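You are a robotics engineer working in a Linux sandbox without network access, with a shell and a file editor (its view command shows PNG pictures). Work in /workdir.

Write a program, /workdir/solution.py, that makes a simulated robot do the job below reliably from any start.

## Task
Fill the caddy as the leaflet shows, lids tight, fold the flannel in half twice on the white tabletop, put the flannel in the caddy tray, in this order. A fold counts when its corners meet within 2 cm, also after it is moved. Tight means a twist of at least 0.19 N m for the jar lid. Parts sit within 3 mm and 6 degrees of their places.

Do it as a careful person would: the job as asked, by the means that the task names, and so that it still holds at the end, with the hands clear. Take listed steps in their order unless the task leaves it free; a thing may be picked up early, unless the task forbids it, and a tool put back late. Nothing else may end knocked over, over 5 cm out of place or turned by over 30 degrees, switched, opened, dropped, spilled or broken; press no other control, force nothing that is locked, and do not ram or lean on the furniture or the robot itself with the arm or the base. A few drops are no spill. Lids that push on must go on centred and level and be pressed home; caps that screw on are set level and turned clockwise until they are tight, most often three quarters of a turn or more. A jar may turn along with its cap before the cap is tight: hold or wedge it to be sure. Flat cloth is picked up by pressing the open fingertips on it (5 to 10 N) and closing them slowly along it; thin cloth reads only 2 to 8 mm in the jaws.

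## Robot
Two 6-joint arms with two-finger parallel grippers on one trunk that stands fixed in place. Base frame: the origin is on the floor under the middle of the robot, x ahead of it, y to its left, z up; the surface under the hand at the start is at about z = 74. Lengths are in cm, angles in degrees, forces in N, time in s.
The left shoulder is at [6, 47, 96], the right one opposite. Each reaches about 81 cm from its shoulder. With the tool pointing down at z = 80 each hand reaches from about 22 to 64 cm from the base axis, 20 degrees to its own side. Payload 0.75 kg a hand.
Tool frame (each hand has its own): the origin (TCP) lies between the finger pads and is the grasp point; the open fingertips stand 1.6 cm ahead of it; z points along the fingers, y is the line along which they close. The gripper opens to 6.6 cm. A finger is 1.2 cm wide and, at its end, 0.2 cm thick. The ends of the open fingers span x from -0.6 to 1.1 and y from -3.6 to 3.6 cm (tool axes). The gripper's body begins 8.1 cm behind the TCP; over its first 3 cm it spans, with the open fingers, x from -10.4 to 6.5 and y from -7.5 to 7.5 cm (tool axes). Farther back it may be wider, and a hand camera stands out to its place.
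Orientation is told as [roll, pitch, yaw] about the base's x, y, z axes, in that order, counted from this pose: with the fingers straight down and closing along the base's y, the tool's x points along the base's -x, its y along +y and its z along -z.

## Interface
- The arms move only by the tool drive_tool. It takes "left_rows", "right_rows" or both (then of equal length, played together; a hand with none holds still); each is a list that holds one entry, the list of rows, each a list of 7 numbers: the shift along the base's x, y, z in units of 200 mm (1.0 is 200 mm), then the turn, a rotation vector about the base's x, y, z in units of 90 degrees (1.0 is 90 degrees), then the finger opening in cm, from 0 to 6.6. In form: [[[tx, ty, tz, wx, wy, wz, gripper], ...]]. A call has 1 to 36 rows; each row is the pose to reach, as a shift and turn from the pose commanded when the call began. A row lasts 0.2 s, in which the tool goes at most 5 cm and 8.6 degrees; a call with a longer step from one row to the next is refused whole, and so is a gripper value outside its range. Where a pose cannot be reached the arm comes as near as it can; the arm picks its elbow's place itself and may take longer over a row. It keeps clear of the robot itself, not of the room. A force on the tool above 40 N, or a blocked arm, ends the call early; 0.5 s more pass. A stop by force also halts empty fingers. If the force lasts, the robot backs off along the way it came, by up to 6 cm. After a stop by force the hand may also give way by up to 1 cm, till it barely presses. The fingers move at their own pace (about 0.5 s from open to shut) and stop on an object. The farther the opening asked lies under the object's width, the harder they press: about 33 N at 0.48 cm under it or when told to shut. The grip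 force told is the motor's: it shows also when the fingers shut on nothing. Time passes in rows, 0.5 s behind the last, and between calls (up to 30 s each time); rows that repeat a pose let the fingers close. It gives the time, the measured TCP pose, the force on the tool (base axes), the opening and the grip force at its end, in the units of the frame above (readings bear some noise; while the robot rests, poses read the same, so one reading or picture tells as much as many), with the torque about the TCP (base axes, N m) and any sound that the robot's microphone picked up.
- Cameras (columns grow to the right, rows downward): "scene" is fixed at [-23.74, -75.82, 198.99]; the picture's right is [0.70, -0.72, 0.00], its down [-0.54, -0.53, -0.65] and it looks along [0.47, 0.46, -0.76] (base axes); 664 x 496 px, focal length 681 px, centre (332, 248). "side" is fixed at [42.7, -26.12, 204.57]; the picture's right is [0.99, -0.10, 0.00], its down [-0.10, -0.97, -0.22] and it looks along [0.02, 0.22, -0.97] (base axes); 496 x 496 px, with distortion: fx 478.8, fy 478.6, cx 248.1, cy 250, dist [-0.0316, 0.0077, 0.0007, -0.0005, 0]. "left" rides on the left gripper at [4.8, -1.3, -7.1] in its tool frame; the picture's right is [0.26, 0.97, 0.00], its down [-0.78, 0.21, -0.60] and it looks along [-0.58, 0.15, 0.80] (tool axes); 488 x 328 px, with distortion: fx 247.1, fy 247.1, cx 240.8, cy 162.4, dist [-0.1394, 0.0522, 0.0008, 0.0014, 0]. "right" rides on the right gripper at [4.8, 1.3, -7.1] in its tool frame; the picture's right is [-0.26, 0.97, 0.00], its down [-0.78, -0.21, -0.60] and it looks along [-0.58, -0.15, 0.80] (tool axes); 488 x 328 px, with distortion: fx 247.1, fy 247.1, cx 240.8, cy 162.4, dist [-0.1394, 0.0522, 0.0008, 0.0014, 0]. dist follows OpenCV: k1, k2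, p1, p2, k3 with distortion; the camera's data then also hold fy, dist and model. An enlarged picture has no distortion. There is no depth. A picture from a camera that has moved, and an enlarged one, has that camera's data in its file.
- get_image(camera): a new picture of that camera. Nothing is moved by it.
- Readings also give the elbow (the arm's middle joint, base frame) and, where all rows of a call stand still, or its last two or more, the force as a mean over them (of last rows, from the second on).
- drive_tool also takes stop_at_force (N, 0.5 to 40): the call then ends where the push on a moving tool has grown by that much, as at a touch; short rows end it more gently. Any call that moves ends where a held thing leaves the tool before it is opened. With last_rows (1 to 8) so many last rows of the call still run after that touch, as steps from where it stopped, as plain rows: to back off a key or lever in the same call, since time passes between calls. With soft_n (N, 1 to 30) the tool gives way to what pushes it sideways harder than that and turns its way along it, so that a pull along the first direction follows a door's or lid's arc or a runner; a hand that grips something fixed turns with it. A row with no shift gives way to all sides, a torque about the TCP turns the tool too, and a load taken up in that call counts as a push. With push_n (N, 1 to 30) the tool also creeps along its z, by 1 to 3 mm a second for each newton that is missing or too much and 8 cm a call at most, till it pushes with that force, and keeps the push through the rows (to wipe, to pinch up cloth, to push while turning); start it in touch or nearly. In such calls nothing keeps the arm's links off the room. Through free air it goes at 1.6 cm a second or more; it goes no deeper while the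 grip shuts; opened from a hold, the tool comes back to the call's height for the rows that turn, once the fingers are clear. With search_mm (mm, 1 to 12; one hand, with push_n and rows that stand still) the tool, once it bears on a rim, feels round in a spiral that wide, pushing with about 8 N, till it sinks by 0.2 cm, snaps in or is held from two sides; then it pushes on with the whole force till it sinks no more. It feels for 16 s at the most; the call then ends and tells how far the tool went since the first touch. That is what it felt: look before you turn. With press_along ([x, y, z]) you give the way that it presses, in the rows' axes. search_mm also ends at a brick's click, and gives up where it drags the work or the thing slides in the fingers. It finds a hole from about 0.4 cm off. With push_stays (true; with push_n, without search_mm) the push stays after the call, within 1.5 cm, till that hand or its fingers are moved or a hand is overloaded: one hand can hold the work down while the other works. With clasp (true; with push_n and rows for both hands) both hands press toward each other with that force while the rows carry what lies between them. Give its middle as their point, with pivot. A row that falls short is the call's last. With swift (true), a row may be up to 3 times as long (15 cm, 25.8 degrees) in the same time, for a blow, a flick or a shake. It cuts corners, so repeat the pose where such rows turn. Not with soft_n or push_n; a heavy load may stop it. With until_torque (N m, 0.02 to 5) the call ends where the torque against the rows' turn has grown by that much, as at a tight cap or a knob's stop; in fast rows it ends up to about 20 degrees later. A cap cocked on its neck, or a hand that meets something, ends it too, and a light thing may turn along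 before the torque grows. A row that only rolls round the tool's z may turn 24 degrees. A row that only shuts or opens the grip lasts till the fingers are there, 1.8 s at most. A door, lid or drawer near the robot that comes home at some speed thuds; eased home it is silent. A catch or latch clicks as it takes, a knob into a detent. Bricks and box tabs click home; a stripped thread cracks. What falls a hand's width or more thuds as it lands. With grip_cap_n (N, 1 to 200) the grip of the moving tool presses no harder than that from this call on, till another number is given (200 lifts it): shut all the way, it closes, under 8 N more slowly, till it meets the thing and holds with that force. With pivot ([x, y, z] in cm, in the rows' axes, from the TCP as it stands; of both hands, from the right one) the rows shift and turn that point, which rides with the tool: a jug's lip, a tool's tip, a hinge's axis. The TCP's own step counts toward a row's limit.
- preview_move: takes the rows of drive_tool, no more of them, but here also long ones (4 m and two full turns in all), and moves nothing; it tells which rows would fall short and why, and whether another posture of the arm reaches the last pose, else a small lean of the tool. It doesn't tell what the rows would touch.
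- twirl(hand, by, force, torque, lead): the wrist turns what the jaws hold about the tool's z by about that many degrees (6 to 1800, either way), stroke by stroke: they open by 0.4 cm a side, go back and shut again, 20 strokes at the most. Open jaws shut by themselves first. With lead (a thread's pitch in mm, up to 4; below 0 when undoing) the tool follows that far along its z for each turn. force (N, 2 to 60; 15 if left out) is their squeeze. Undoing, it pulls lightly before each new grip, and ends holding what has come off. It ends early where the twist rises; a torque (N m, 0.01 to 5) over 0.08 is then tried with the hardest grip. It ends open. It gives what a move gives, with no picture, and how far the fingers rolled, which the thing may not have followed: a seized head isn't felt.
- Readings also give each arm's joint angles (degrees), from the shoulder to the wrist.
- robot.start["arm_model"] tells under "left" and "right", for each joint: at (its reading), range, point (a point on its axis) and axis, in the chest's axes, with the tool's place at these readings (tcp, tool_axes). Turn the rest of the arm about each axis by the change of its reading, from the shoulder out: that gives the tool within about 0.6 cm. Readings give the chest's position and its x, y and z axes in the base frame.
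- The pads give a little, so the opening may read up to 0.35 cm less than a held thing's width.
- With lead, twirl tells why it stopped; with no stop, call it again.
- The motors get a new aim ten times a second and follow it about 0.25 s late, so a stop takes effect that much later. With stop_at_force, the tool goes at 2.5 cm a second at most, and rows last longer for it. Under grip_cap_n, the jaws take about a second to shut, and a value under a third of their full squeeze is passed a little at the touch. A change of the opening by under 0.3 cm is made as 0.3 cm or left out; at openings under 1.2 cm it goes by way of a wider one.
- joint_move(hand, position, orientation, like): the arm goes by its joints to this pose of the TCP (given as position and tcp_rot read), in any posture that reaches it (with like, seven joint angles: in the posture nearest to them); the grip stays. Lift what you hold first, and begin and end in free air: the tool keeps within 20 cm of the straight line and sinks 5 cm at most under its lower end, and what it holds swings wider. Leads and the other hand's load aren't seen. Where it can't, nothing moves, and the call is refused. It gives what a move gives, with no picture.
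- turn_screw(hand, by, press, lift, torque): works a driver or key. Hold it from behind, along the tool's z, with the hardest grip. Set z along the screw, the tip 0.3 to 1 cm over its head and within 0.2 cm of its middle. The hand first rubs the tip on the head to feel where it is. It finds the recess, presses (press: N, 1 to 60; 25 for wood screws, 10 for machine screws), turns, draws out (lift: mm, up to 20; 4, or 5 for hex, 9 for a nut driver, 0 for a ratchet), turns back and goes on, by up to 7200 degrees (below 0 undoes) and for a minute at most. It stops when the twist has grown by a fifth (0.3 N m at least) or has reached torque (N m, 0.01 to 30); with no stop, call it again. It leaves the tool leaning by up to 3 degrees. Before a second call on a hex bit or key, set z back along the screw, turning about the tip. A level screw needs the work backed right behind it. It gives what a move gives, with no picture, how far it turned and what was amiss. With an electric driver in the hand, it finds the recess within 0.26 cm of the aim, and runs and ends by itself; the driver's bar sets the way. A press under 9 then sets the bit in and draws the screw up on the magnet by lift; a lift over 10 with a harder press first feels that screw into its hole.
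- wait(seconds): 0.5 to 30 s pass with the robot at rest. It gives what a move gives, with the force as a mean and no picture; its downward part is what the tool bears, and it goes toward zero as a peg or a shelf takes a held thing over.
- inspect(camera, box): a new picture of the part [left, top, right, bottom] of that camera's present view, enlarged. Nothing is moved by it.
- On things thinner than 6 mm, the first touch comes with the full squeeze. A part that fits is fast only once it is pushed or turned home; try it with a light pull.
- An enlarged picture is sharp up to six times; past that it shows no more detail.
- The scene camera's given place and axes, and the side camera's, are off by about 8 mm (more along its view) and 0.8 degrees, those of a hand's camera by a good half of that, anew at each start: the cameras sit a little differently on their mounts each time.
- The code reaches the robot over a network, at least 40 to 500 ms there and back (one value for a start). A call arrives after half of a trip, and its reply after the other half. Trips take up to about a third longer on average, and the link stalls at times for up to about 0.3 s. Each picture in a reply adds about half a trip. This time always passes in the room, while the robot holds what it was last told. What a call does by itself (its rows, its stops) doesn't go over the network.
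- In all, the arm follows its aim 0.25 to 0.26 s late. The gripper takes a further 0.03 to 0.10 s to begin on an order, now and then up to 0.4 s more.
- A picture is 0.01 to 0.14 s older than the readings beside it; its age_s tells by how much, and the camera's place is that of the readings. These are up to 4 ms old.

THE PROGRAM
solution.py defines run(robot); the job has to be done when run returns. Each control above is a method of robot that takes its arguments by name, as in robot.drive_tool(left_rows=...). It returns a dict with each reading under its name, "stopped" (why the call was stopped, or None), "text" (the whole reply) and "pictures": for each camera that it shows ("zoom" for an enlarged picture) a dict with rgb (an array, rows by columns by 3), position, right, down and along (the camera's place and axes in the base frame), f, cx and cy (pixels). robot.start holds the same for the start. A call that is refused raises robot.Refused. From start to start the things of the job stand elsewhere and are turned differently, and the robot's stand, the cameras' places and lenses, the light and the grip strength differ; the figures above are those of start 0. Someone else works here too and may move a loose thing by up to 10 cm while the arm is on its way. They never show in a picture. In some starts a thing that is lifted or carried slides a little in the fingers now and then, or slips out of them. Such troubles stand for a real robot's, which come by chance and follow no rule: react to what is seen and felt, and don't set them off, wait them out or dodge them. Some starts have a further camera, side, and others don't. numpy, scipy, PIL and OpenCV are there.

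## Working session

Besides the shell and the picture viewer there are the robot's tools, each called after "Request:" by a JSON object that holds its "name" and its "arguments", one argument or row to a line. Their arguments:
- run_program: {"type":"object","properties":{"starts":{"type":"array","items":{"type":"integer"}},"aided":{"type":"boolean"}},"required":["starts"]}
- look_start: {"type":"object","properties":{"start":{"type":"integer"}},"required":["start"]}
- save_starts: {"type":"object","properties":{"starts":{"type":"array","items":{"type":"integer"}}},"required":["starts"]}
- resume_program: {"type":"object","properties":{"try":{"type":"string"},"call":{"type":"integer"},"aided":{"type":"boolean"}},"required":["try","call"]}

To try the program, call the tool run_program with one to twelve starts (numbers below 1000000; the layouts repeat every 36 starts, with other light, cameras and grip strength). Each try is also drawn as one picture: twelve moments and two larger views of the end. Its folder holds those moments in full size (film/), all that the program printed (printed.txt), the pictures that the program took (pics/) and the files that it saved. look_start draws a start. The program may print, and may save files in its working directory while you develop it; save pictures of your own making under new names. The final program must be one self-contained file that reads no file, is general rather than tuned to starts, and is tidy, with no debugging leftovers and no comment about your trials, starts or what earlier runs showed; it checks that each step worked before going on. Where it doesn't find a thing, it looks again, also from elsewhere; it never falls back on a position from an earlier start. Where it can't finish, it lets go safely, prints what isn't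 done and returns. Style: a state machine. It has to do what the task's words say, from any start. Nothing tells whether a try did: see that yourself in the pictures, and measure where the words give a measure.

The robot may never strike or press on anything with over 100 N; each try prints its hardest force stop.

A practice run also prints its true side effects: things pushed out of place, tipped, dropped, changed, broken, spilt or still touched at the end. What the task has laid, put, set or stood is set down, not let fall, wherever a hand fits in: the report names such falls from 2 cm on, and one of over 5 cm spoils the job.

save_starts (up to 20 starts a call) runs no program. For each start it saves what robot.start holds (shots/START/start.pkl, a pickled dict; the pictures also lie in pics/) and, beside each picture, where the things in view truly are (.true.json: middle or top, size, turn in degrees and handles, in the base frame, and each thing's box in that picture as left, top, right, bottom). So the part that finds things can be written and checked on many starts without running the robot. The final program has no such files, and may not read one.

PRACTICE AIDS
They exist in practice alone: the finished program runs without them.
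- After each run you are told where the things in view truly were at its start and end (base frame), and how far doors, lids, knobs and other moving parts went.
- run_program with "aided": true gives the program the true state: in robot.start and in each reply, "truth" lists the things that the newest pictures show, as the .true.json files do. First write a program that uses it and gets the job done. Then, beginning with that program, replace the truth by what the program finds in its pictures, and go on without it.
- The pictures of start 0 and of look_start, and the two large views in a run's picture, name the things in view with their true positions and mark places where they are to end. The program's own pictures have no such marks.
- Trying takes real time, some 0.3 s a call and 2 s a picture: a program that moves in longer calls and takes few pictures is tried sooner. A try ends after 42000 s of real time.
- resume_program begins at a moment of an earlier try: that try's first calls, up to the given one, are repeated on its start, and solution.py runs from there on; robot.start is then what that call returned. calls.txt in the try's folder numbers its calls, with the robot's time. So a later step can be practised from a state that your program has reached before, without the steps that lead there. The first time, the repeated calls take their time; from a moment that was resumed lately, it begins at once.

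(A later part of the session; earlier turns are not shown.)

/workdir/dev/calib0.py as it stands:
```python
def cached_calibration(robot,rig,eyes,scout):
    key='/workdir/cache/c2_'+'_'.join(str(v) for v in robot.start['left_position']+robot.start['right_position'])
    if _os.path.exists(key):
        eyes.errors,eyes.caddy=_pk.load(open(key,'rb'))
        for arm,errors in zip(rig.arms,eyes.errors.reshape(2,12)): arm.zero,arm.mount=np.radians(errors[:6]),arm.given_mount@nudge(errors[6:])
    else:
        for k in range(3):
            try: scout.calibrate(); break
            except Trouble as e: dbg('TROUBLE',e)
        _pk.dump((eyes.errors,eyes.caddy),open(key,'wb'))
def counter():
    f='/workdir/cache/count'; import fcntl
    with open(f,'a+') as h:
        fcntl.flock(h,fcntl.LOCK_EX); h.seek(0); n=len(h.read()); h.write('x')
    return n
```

```bash
cd /workdir && ls && wc -l src/*.py dev/cl*.py && cat dev/cl12.py && cat dev/exp43.py
```

```text
__pycache__
cache
dev
pics
runs
shots
solution.py
src
start0
view
    15 src/00_head.py
    92 src/10_geometry.py
    48 src/15_kinematics.py
   223 src/20_arm.py
   216 src/30_view.py
   109 src/35_caddy.py
   123 src/37_parts.py
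   121 src/40_eyes.py
   103 src/50_bench.py
   117 src/55_scout.py
   165 src/60_handling.py
   127 src/62_fitting.py
   115 src/90_job.py
    76 dev/cl0.py
   206 dev/cl1.py
    50 dev/cl10.py
    47 dev/cl11.py
    20 dev/cl12.py
   137 dev/cl2.py
    98 dev/cl3.py
    51 dev/cl4.py
    52 dev/cl5.py
    42 dev/cl6.py
    35 dev/cl7.py
    42 dev/cl8.py
   111 dev/cl9.py
  2541 total
def lay_two(rig,RS2,zs,end,d,half,hang,lam0=40,lam1=10,extra=5.2,h=.8,n=22):
    L,A=rig.left,rig.right; paths={}
    for k,s in ((L,1),(A,-1)):
        P=taut(np.array([end[0],end[1]+s*half,zs[k]+.15]),d,hang+extra,hang+1.2,h,n); us=np.linspace(0,1,len(P))
        paths[k]=[tip_at(turn(np.cross(-d,UP)*rad(np.interp(u,[.45,1],[lam0,lam1])))@RS2[k],p+.2*UP) for p,u in zip(P,us)]
    rig.follow({k:k.route([shifted(paths[k][0],3*UP)],1.5) for k in paths}); rig.follow({k:k.route([paths[k][0]],1.5)+[k.joints_for(p) for p in paths[k]] for k in paths}); return paths
def let_go(rig,paths,d):
    ws=[1,2,3,4,5,6,6]; rig.play({k:k.commands([k.joints_for(shifted(paths[k][-1],x*(.1*UP+.35*d))) for x in ws]) for k in paths},{k:ws for k in paths})
    both(rig,{k:shifted(k.pose,7*UP+1.5*d+(Y if k is rig.left else -Y)) for k in paths},1.5)
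def second_fold2(robot,rig,eyes,C,lays,w=5.2,F=11,rows=3,sl=11.8,sr=3.0,lean=22,xend=34,bias=0):
    L,A=rig.left,rig.right; fw=unit(at_height(C[3]+C[0]-C[2]-C[1],0)); lf=np.cross(UP,fw); m=C.mean(0)+bias*fw
    RS={L:hand_rotation(heading(lf),rad(lean),heading(-lf)),A:hand_rotation(heading(-lf),rad(lean),heading(lf))}; e={L:m+sl*lf,A:m+sr*lf}
    both(rig,{k:tip_pose(RS[k],e[k]+12*UP+(3*lf if k is L else -3*lf)) for k in e})
    hold,a=bear(rig,{k:(RS[k],e[k]) for k in e},w,F); log=[shut(rig,hold,w,rows)]; log.append(((truec(robot,eyes)-C)@fw)[[2,1,0,3]].round(1))
    hang=14.85-w/2+.3; RS2={k:hand_rotation(s*math.pi/2,rad(lean),-s*math.pi/2) for k,s in ((L,1),(A,-1))}
    for i,kw in enumerate(lays):
        both(rig,{k:tip_pose(RS[k],a[k]+(hang+3.5)*UP) for k in e},1.5); D=truec(robot,eyes); log.append('\n  hang z%s y%s'%((D-D[1])[[2,0,3],2].round(1),(D-D[1])[[2,0,3],1].round(1)))
        paths=lay_two(rig,RS2,{k:a[k][2] for k in a},(xend,1.5),-X,(sl-sr)/2+.05,hang,**kw); log.append('%s '%list(kw.values())+rel(truec(robot,eyes),-X))
    let_go(rig,paths,-X); away(rig)
    c=np.array([xend+12,-6,74]); expect([c]*4,[c,c-14.8*X,c+14.8*(Y-X),c+14.8*Y]); G=truec(robot,eyes); save('t4',eyes.look('scene',c+7*(Y-X),12)); dbg('FOLD2',*log,'END',rel(G,-X)); return G
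VS=[dict(sl=11.8),dict(sl=13.2,sr=2.5)]; LS=[dict(lam0=45,extra=5),dict(lam0=30,extra=8),dict(lam0=45,extra=8)]
def main(robot):
    robot=Logged(robot); n=counter(); rig=Rig(robot); eyes=Eyes(rig); bench=Bench(eyes); cached_calibration(robot,rig,eyes,Scout(rig,eyes,bench)); dbg('VAR',n,VS[n%2])
    C=first_fold(robot,rig,eyes); G=second_fold2(robot,rig,eyes,C,LS[n%3:]+LS[:n%3],**VS[n%2])
```

```bash
cd /workdir && cat dev/cl11.py && cat dev/mk.sh dev/dr.sh dev/sum.sh
```

```text
def lowest(arm): return carry(arm.pose,[[x,s*(arm.width/2+.1),1.6] for x in(-.6,.6) for s in(-1,1)])[:,2].min()
def bear(rig,spec,w,F,z=74.0):
    """spec arm->(R,point). puts the open tips down and bears with F; returns hold commands and touched points"""
    P={a:tip_pose(R,at_height(g,z)) for a,(R,g) in spec.items()}
    both(rig,{a:[shifted(P[a],7*UP),shifted(P[a],2.5*UP)] for a in P},grip=w); both(rig,{a:shifted(P[a],.9*UP) for a in P},pace=1.0)
    for k in range(2):
        if max(length((a.place-P[a][:3,3])[:2]) for a in P)>.08: rig.follow({a:a.line(shifted(P[a],.8*UP),1.0,least=3) for a in P})
    paths={a:a.line(shifted(P[a],-.9*UP),.3,least=4) for a in P}; rig.play({a:a.commands(paths[a]) for a in P})
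    g={a:at_height(spec[a][1],lowest(a)) for a in P}; hold={}
    for a in P:
        q=a.joints_for(tip_pose(spec[a][0],g[a])); middle,half=a.slack(q); hold[a]=pressed(a,q+middle+half*np.sign(paths[a][-1]-paths[a][0]),F)
    rig.play({a:[hold[a]]*2 for a in P}); return hold,g
def shut(rig,hold,w,rows=3,to=0):
    ws=np.arange(w-.33,to,-.33).tolist()+[to]; seq=np.append(np.repeat(ws,rows),[to]*2); stop=''
    for k in range(4):
        if not rig.play({a:[hold[a]]*len(seq) for a in hold},{a:seq for a in hold}): break
        stop+='S'; x=max(a.width for a in hold); seq=np.append(seq[seq<x-.15],[to]*3)
    return stop+' '.join('%s%.2f'%(a.side[0],a.width) for a in hold)
def fold_hang(robot,rig,eyes,RS,e,RS2,w,F,rows,end,d,half,lam=0,name='t',top=None):
    L,A=rig.left,rig.right; C=truec(robot,eyes); fw=RS[A][:,1]*np.sign(RS[A][0,1])
    hold,a=bear(rig,{k:(RS[k],e[k]) for k in e},w,F); log=['z%.2f/%.2f'%(a[L][2]-74,a[A][2]-74),shut(rig,hold,w,rows)]; log.append(((truec(robot,eyes)-C)@fw)[[2,1,0,3]].round(1))
    hang=14.85-w/2+.3; both(rig,{k:tip_pose(RS[k],a[k]+(hang+3.5)*UP) for k in e},1.5); D=truec(robot,eyes); log.append((D-tip(A))[[2,1,0,3],2].round(1)); save(name+'3',eyes.look('scene',(tip(A)+tip(L))/2-6*UP,13))
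    P={k:taut(np.array([end[0],end[1]+s*half,a[k][2]+.15]),d,hang+5.2,hang+1.2,.8) for k,s in ((L,1),(A,-1))}
    both(rig,{k:tip_pose(RS2[k],P[k][0]+2*UP) for k in e},1.5); tips(rig,RS2,P)
    ws=[1,2,3,4,5,6,6]; rig.play({k:k.commands([k.joints_for(tip_pose(RS2[k],P[k][-1]+x*(.08*UP+.3*d))) for x in ws]) for k in e},{k:ws for k in e})
    both(rig,{k:shifted(k.pose,7*UP+1.5*d+s*Y) for k,s in ((L,1),(A,-1))},1.5); return log
def first_fold(robot,rig,eyes,w=4.0,F=9,rows=2,xend=30):
    L,A=rig.left,rig.right; C=drag(robot,rig,eyes,27); lean=rad(14); both(rig,{k:shifted(k.pose,6*UP) for k in rig.arms}); along=unit(at_height(C[3]+C[0]-C[2]-C[1],0))
    e={L:(C[3]+C[0])/2-3.3*along,A:(C[2]+C[1])/2+3.3*along}; RS={L:hand_rotation(heading(-along),lean),A:hand_rotation(heading(along),lean)}
    both(rig,{k:[tip_pose(RS[k],e[k]+10*UP)] for k in e})
    log=fold_hang(robot,rig,eyes,RS,e,{L:hand_rotation(-math.pi/2,lean),A:hand_rotation(math.pi/2,lean)},w,F,rows,(xend,1),-X,11.65,name='f')
    expect([[xend+13.5,1+s*14.8,74] for s in (1,-1,-1,1)]); C=truec(robot,eyes); dbg('GAP1',*log,np.array([C[3]-C[0],C[2]-C[1]])[:,:2].round(1).tolist()); along=unit(at_height(C[3]+C[0]-C[2]-C[1],0))
    rotate_strip(rig,C.mean(0)-7*np.cross(along,UP),heading(along),np.array([39.5,1.5,74]),0,9,0); away(rig); return truec(robot,eyes)
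def second_fold(robot,rig,eyes,C,w=6.6,F=11,rows=3,sl=11.8,sr=3.0,lean=22,xend=32,bias=0):
    L,A=rig.left,rig.right; fw=unit(at_height(C[3]+C[0]-C[2]-C[1],0)); lf=np.cross(UP,fw); m=C.mean(0)+bias*fw
    RS={L:hand_rotation(heading(lf),rad(lean),heading(-lf)),A:hand_rotation(heading(-lf),rad(lean),heading(lf))}; e={L:m+sl*lf,A:m+sr*lf}
    both(rig,{k:tip_pose(RS[k],e[k]+12*UP+(3*lf if k is L else -3*lf)) for k in e})
    log=fold_hang(robot,rig,eyes,RS,e,{k:hand_rotation(s*math.pi/2,rad(lean),-s*math.pi/2) for k,s in ((L,1),(A,-1))},w,F,rows,(xend,1.5),-X,(sl-sr)/2+.05); away(rig)
    c=np.array([xend+12,-6,74]); expect([c]*4,[c,c-14.8*X,c+14.8*(Y-X),c+14.8*Y]); G=truec(robot,eyes); save('t4',eyes.look('scene',c+7*(Y-X),12)); dbg('FOLD2',*log,'END',rel(G,-X)); return G
def carry_pinch(robot,rig,eyes,G,a=7.4,b=7.4,ang=0,w=6.6,F=13,rows=3,H=11):
    """a: from the open end toward the spine, b: from the open side toward the crease"""
    A=rig.right; v=-X; c=at_height(G.mean(0),74); g=c+a*v+b*Y; yaw=-math.pi/2+rad(ang); R=hand_rotation(yaw,rad(10),yaw+math.pi)
    rig.move(A,tip_pose(R,g+12*UP)); hold,t=bear(rig,{A:(R,g)},w,F,74.2); log=['z%.2f'%(t[A][2]-74),shut(rig,hold,w,rows)]; D=truec(robot,eyes); log+=[((D-G)@v)[[2,1,0,3]].round(1),'grip '+rel(D,v)]; save('c1',eyes.look('right'))
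    rig.play({A:A.commands(A.line(tip_pose(R,t[A]+H*UP),1.2))}); D=truec(robot,eyes); log+=[(D-tip(A))[[2,1,0,3],2].round(1),((D-tip(A))@v)[[2,1,0,3]].round(1)]; save('c2',eyes.look('scene',tip(A)-2*UP,10))
    mid=np.array([38,-2,0]); e=at_height(mid+(g-(c+7.4*(v+Y))),t[A][2]+.3); rig.play({A:A.commands(A.route([tip_pose(R,e+H*UP),tip_pose(R,e)],1.0))}); log.append('down '+rel(truec(robot,eyes),v))
    press_on(rig,{A:A.line(tip_pose(R,e-.3*UP),.3,least=3)},5); rig.play({A:[A.q+A.lag]*22},{A:np.linspace(0,6.6,21)[1:]}); rig.move(A,shifted(A.pose,6*UP),pace=1.5); away(rig)
    D=truec(robot,eyes); save('c4',eyes.look('scene',at_height(mid,74),12)); dbg('CARRY',*log,'END',rel(D,v),'z',(D[:,2]-74).round(1),robot.truth['flannel'].get('lies_open'))
#!/bin/bash
cd /workdir; rm -f cache/count; cat src/*.py dev/harness.py dev/calib0.py dev/show.py dev/cl[0-9].py dev/cl1[0-9].py "$@" > solution.py; python3 -m py_compile solution.py && echo ok
#!/bin/bash
cd /workdir; python3 dev/dry.py ${1:-1} 2>&1 | awk '/^dry|Error|Trace|File/{print; n=0; next} {if(n++<4) print}' | head -40
#!/bin/bash
# usage: sum.sh RUN pattern
cd /workdir; for d in $(ls -d runs/$1_*); do echo -n "${d#runs/*start}: "; grep -E "$2" $d/debug.txt | tr -s ' ' | tr '\n' '|' | sed "s/'//g"; echo; done | sort -k3 -n
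```

```bash
cd /workdir && cat src/00_head.py src/10_geometry.py src/15_kinematics.py src/20_arm.py
```

```text
"""Fill the care caddy, fold the flannel twice and lay it in the caddy's tray."""

import math
from collections import namedtuple

import cv2
import numpy as np
from scipy.optimize import least_squares
from scipy.spatial.transform import Rotation

TABLE_Z = 74.0


class Trouble(Exception):
    """A step did not work."""
# ---------------------------------------------------------------- geometry

UP = np.array([0.0, 0.0, 1.0])
HAND_DOWN = np.diag([-1.0, 1.0, -1.0])


def frame(rotation=None, origin=(0.0, 0.0, 0.0)):
    pose = np.eye(4)
    pose[:3, 3] = origin
    if rotation is not None:
        pose[:3, :3] = rotation
    return pose


def turn(vector):
    """Rotation matrix of a rotation vector in radians."""
    return cv2.Rodrigues(np.asarray(vector, float))[0]


def turn_of(rotation):
    return Rotation.from_matrix(rotation).as_rotvec()


def rot_x(angle):
    c, s = math.cos(angle), math.sin(angle)
    return np.array([[1, 0, 0], [0, c, -s], [0, s, c]])


def rot_y(angle):
    c, s = math.cos(angle), math.sin(angle)
    return np.array([[c, 0, s], [0, 1, 0], [-s, 0, c]])


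def rot_z(angle):
    c, s = math.cos(angle), math.sin(angle)
    return np.array([[c, -s, 0], [s, c, 0], [0, 0, 1]])


def nudge(step):
    """Pose made of a shift (cm) and a rotation vector (degrees)."""
    return frame(turn(np.radians(step[3:6])), step[:3])


def shifted(pose, by):
    return frame(pose[:3, :3], pose[:3, 3] + by)


def inverse(pose):
    return frame(pose[:3, :3].T, -pose[:3, :3].T @ pose[:3, 3])


def carry(pose, points):
    return np.asarray(points, float) @ pose[:3, :3].T + pose[:3, 3]


def length(vector):
    return np.linalg.norm(vector, axis=-1)


def unit(vector):
    return vector / np.maximum(length(vector), 1e-9)[..., None]


def heading(vector):
    return math.atan2(vector[1], vector[0])


def toward(angle):
    return np.array([math.cos(angle), math.sin(angle), 0.0])


def at_height(point, z):
    return np.array([point[0], point[1], z], float)


def wrap(angle):
    return (angle + math.pi) % (2 * math.pi) - math.pi


def angle_between(a, b):
    return math.degrees(math.acos(np.clip(np.dot(unit(a), unit(b)), -1, 1)))


def swing(a, b):
    """Rotation vector of the shortest turn from direction a to direction b."""
    return unit(np.cross(a, b)) * math.radians(angle_between(a, b))


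def hand_rotation(yaw, lean=0.0, lean_heading=None):
    """Fingers down, turned by yaw, then tipped by lean toward lean_heading."""
    way = toward(yaw if lean_heading is None else lean_heading)
    return turn(np.cross(way, UP) * lean) @ rot_z(yaw) @ HAND_DOWN
class Kinematics:
    """A six-joint arm: waist, shoulder, elbow and a roll-pitch-roll wrist."""

    FLANGE = np.array([[0.0, 0.0, 1.0], [0.0, 1.0, 0.0], [-1.0, 0.0, 0.0]])

    def __init__(self, model, chest):
        points = np.array(model["point"])
        self.shoulder = points[1] + chest
        upper = points[3] - points[1]
        self.upper = length(upper)
        self.bend = math.atan2(length(upper[:2]), upper[2]) - math.radians(model["at"][1])
        self.fore = length(points[5] - points[3])
        self.hand = length(np.array(model["tcp"]) - points[5])
        limits = np.radians(np.delete(model["range"], 2, axis=0))
        self.low, self.high = limits[:, 0], limits[:, 1]

    def chain(self, q):
        """The tool's pose, the joints' axes and a point on each axis."""
        waist = rot_z(q[0])
        elbow = self.shoulder + waist @ rot_y(q[1] + self.bend)[:, 2] * self.upper
        forearm = waist @ rot_y(q[1] + q[2] - math.pi / 2)
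        wrist = elbow + forearm[:, 0] * self.fore
        hand = forearm @ rot_x(q[3]) @ rot_y(q[4])
        pose = frame(hand @ rot_x(q[5]) @ self.FLANGE, wrist + hand[:, 0] * self.hand)
        axes = np.array([UP, waist[:, 1], waist[:, 1], forearm[:, 0], hand[:, 1], hand[:, 0]])
        return pose, axes, np.array([self.shoulder, self.shoulder, elbow, wrist, wrist, wrist])

    def forward(self, q):
        return self.chain(q)[0]

    def backward(self, pose):
        """Elbow-up joint angles; a pose out of reach gives a stretched arm."""
        wrist = pose[:3, 3] - pose[:3, 2] * self.hand - self.shoulder
        span = min(length(wrist), self.upper + self.fore - 1e-6)
        rise = math.atan2(length(wrist[:2]), wrist[2])
        a, b = self.upper, self.fore
        at_shoulder = math.acos(np.clip((a * a + span * span - b * b) / (2 * a * span), -1, 1))
        at_elbow = math.acos(np.clip((span * span - a * a - b * b) / (2 * a * b), -1, 1))
        q = [heading(wrist), rise - at_shoulder - self.bend, at_elbow + self.bend]
        w = (rot_z(q[0]) @ rot_y(q[1] + q[2] - math.pi / 2)).T @ pose[:3, :3] @ self.FLANGE.T
        return np.array(q + [math.atan2(w[1, 0], -w[2, 0]), math.acos(np.clip(w[0, 0], -1, 1)),
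                             math.atan2(w[0, 1], w[0, 2])])

    def torques(self, q, force, point=None):
        """Joint torques (N m) from a force (N) at a point of the hand."""
        pose, axes, pivots = self.chain(q)
        point = pose[:3, 3] if point is None else point
        return (axes * np.cross((point - pivots) / 100, force)).sum(1)
TIP = np.array([0.0, 0.0, 1.6])


class Arm:
    """One arm: where it truly is, and which commands take it to a pose.

    The joints read off by constant angles (zero) and the camera sits a little
    off its given place (mount); both are found by calibration. Each joint also
    rests beside its command, by its sag under gravity and by its friction.
    """

    OPEN = 6.6
    SAG = np.radians([0.0, 0.14, 0.11, 0.42, 0.40, 0.0])
    FRICTION = np.radians([0.14, 0.19, 0.10, 0.15, 0.18, 0.16])
    GIVE = np.radians([0.14, 0.14, 0.11, 0.42, 0.40, 0.40])
    LOAD_FRICTION = np.radians([0.0, 0.08, 0.08, 0.0, 0.0, 0.0])

    def __init__(self, side, start):
        self.side = side
        self.kin = Kinematics(start["arm_model"][side], np.array(start["chest position"]))
        self.read(start)
        self.zero = np.zeros(6)
        self.given_mount = inverse(self.kin.forward(self.q)) @ given_pose(start["pictures"][side])
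        self.mount = self.given_mount
        self.lag = self.slack(self.q)[0]
        self.grip = self.OPEN

    def read(self, reply):
        side = self.side
        turned = Rotation.from_euler("xyz", reply[side + "_tcp_rot"], degrees=True).as_matrix()
        self.q = self.kin.backward(frame(turned @ HAND_DOWN, reply[side + "_position"]))
        self.width = reply[side + "_grip_width"]
        self.force = np.array(reply.get(side + "_mean force") or reply[side + "_contact_force"])
        self.moment = np.array(reply[side + "_moment"])

    @property
    def pose(self):
        return self.pose_at(self.q)

    @property
    def place(self):
        return self.pose[:3, 3]

    def pose_at(self, q):
        return self.kin.forward(q + self.zero)

    def joints_for(self, pose):
        return self.kin.backward(pose) - self.zero

    def reaches(self, pose, elbow=32.0):
        """Whether the pose is in reach, clear of joint limits and of a stretched elbow."""
        q = self.joints_for(pose)
        margin = np.radians([5, 3, 3, 95, 4, 6])
        return bool(np.all(q > self.kin.low + margin) and np.all(q < self.kin.high - margin)
                    and math.radians(elbow) < q[2] < math.radians(152) and q[4] > 0.25)

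    def bearing(self, point):
        return heading(point - self.kin.shoulder)

    def slack(self, q):
        """Middle and half width of the band in which a command moves no joint."""
        pose, axes, pivots = self.kin.chain(q)
        weights = ((7.8, (pivots[1] + pivots[2]) / 2, 2), (7.8, (pivots[2] + pivots[3]) / 2, 3),
                   (8.8, pivots[4] + 9.0 * pose[:3, 2] - 1.5 * pose[:3, 0], 6))
        load = np.zeros(6)
        for weight, point, joints in weights:
            load[:joints] += (axes * np.cross((point - pivots) / 100, -weight * UP)).sum(1)[:joints]
        return -self.SAG * load, self.FRICTION + self.LOAD_FRICTION * np.abs(load)

    def line(self, goal, pace, start=None, least=2):
        """Joint angles, one set a row, along a straight line with a soft start and end."""
        q0 = self.q if start is None else start
        q1, begin = self.joints_for(goal), self.pose_at(q0)
        shift = goal[:3, 3] - begin[:3, 3]
        tip = swing(begin[:3, 2], goal[:3, 2])
        turning = math.degrees(length(tip) + abs(q1[5] - q0[5]) / 2)
        count = max(least, math.ceil(1.3 * max(length(shift) / pace, turning / min(7.0, 3 * pace))))
        steps = np.minimum(np.minimum(np.arange(1, count + 1), np.arange(count, 0, -1)),
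                           max(1.0, count / 4))
        path = []
        for part in np.cumsum(steps) / steps.sum():
            pose = frame(turn(tip * part) @ begin[:3, :3], begin[:3, 3] + shift * part)
            path.append(np.append(self.joints_for(pose)[:5], q0[5] + (q1[5] - q0[5]) * part))
        return path

    def route(self, goals, pace):
        path = []
        for goal in goals:
            path += self.line(goal, pace, path[-1] if path else None)
        return path

    def commands(self, path):
        """Joint commands that make the joints follow the path despite sag and friction."""
        middle, half = self.slack(self.q)
        side = np.clip((self.lag - middle) / half, -1, 1)
        result, before = [], self.q
        for q in path:
            side = np.clip(side + (q - before) / math.radians(0.04), -1, 1)
            middle, half = self.slack(q)
            result.append(q + middle + half * side)
            before = q
        return result

    def pressing(self, command, force):
        """The command, moved on so far that the fingertips bear down with that force."""
        return command + self.GIVE * self.kin.torques(command, -force * UP, carry(self.kin.forward(command), TIP))

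    def relax(self, gain):
        """In free air the lag lies within the slack: draw the estimate toward it."""
        middle, half = self.slack(self.q)
        self.lag += gain * (np.clip(self.lag, middle - half, middle + half) - self.lag)


class Rig:
    """Both arms, and the calls that move them."""

    def __init__(self, robot):
        self.robot = robot
        self.left = Arm("left", robot.start)
        self.right = Arm("right", robot.start)
        self.arms = (self.left, self.right)

    def other(self, arm):
        return self.right if arm is self.left else self.left

    def call(self, name, **arguments):
        aims = [arm.q + arm.lag for arm in self.arms]
        reply = getattr(self.robot, name)(**arguments)
        for arm, aim in zip(self.arms, aims):
            arm.read(reply)
            arm.lag = aim - arm.q
        return reply

    def play(self, commands, grips=None, **options):
        """Send joint commands ({arm: one a row}); returns why the arms stopped early, or None."""
        arms = list(commands)
        count = max(len(commands[arm]) for arm in arms)
        tracks = {}
        for arm in arms:
            grip = np.atleast_1d((grips or {}).get(arm, arm.grip))
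            tracks[arm] = np.array([np.append(commands[arm][min(k, len(commands[arm]) - 1)],
                                              grip[min(k, len(grip) - 1)]) for k in range(count)])
        tracks = self.subdivide(tracks)
        while len(tracks[arms[0]]):
            rows = {arm: self.rows(arm, tracks[arm][:36]) for arm in arms}
            count = min(len(some) for some in rows.values())
            reply = self.call("drive_tool", **{arm.side + "_rows": [rows[arm][:count]] for arm in arms},
                              **options)
            for arm in arms:
                arm.grip = float(tracks[arm][count - 1, 6])
                arm.lag = tracks[arm][count - 1, :6] - arm.q
                tracks[arm] = tracks[arm][count:]
            if reply["stopped"]:
                for arm in arms:
                    arm.lag = np.zeros(6)
                return reply["stopped"]
            if "out of reach" in reply["text"]:
                for arm in arms:
                    arm.lag = arm.slack(arm.q)[0]
                return "a hand is out of reach"
        return None

    @staticmethod
    def subdivide(tracks):
        """Put in rows wherever a step would be longer than the robot takes."""
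        last = {arm: np.append(arm.q + arm.lag, tracks[arm][0, 6]) for arm in tracks}
        result = {arm: [] for arm in tracks}
        for rows in zip(*tracks.values()):
            need = 1
            for arm, row in zip(tracks, rows):
                step = inverse(arm.kin.forward(last[arm])) @ arm.kin.forward(row)
                need = max(need, math.ceil(length(step[:3, 3]) / 4.6),
                           math.ceil(math.degrees(length(turn_of(step[:3, :3]))) / 8.0))
            for arm, row in zip(tracks, rows):
                result[arm] += list(np.linspace(last[arm], row, need + 1)[1:])
                last[arm] = row
        return {arm: np.array(rows) for arm, rows in result.items()}

    @staticmethod
    def rows(arm, track):
        """The track's first rows, as far as they stay within a half turn."""
        base, rows = arm.kin.forward(arm.q + arm.lag), []
        for row in track:
            pose = arm.kin.forward(row)
            turned = np.degrees(turn_of(pose[:3, :3] @ base[:3, :3].T))
            if length(turned) > 170:
                break
            rows.append([float(v) for v in (*(pose[:3, 3] - base[:3, 3]) / 20, *turned / 90,
                                            np.clip(row[6], 0, Arm.OPEN))])
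        return rows

    def follow(self, paths, grips=None, touching=False, **options):
        """Run joint paths ({arm: path}); a stop is a trouble."""
        stop = self.play({arm: arm.commands(path) for arm, path in paths.items()}, grips, **options)
        if stop:
            raise Trouble(stop)
        if not touching:
            for arm in paths:
                arm.relax(0.6)

    def move(self, arm, *goals, pace=3.5, grip=None, touching=False):
        self.follow({arm: arm.route(goals, pace)}, None if grip is None else {arm: grip}, touching)

    def settle(self, arm, goal, tip=0.0, within=0.05, tries=6):
        """Correct the hand until the point that far ahead of the TCP is on its goal."""
        for attempt in range(tries + 1):
            miss = carry(goal, tip * UP) - carry(arm.pose, tip * UP)
            if (length(miss[:2]) < within and abs(miss[2]) < 3 * within) or attempt == tries:
                return length(miss[:2])
            self.follow({arm: arm.line(goal, 1.0, least=3)})

    def press(self, arm, goal, force, pace=0.6):
        """Move to the goal and bear down there; returns how far the hand stays above it."""
        commands = arm.commands(arm.line(goal, pace, least=3))
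        forces = np.linspace(0, force, 2 + math.ceil(force / 4))[1:]
        stop = self.play({arm: commands + [arm.pressing(commands[-1], f) for f in forces]})
        if stop:
            raise Trouble(stop)
        return arm.place[2] - goal[2, 3]

    def set_grip(self, arm, width, rows=2, **options):
        widths = np.linspace(arm.grip, width, rows + 1)[1:] if rows > 2 else width
        return self.play({arm: [arm.q + arm.lag] * rows}, {arm: widths}, **options)
```

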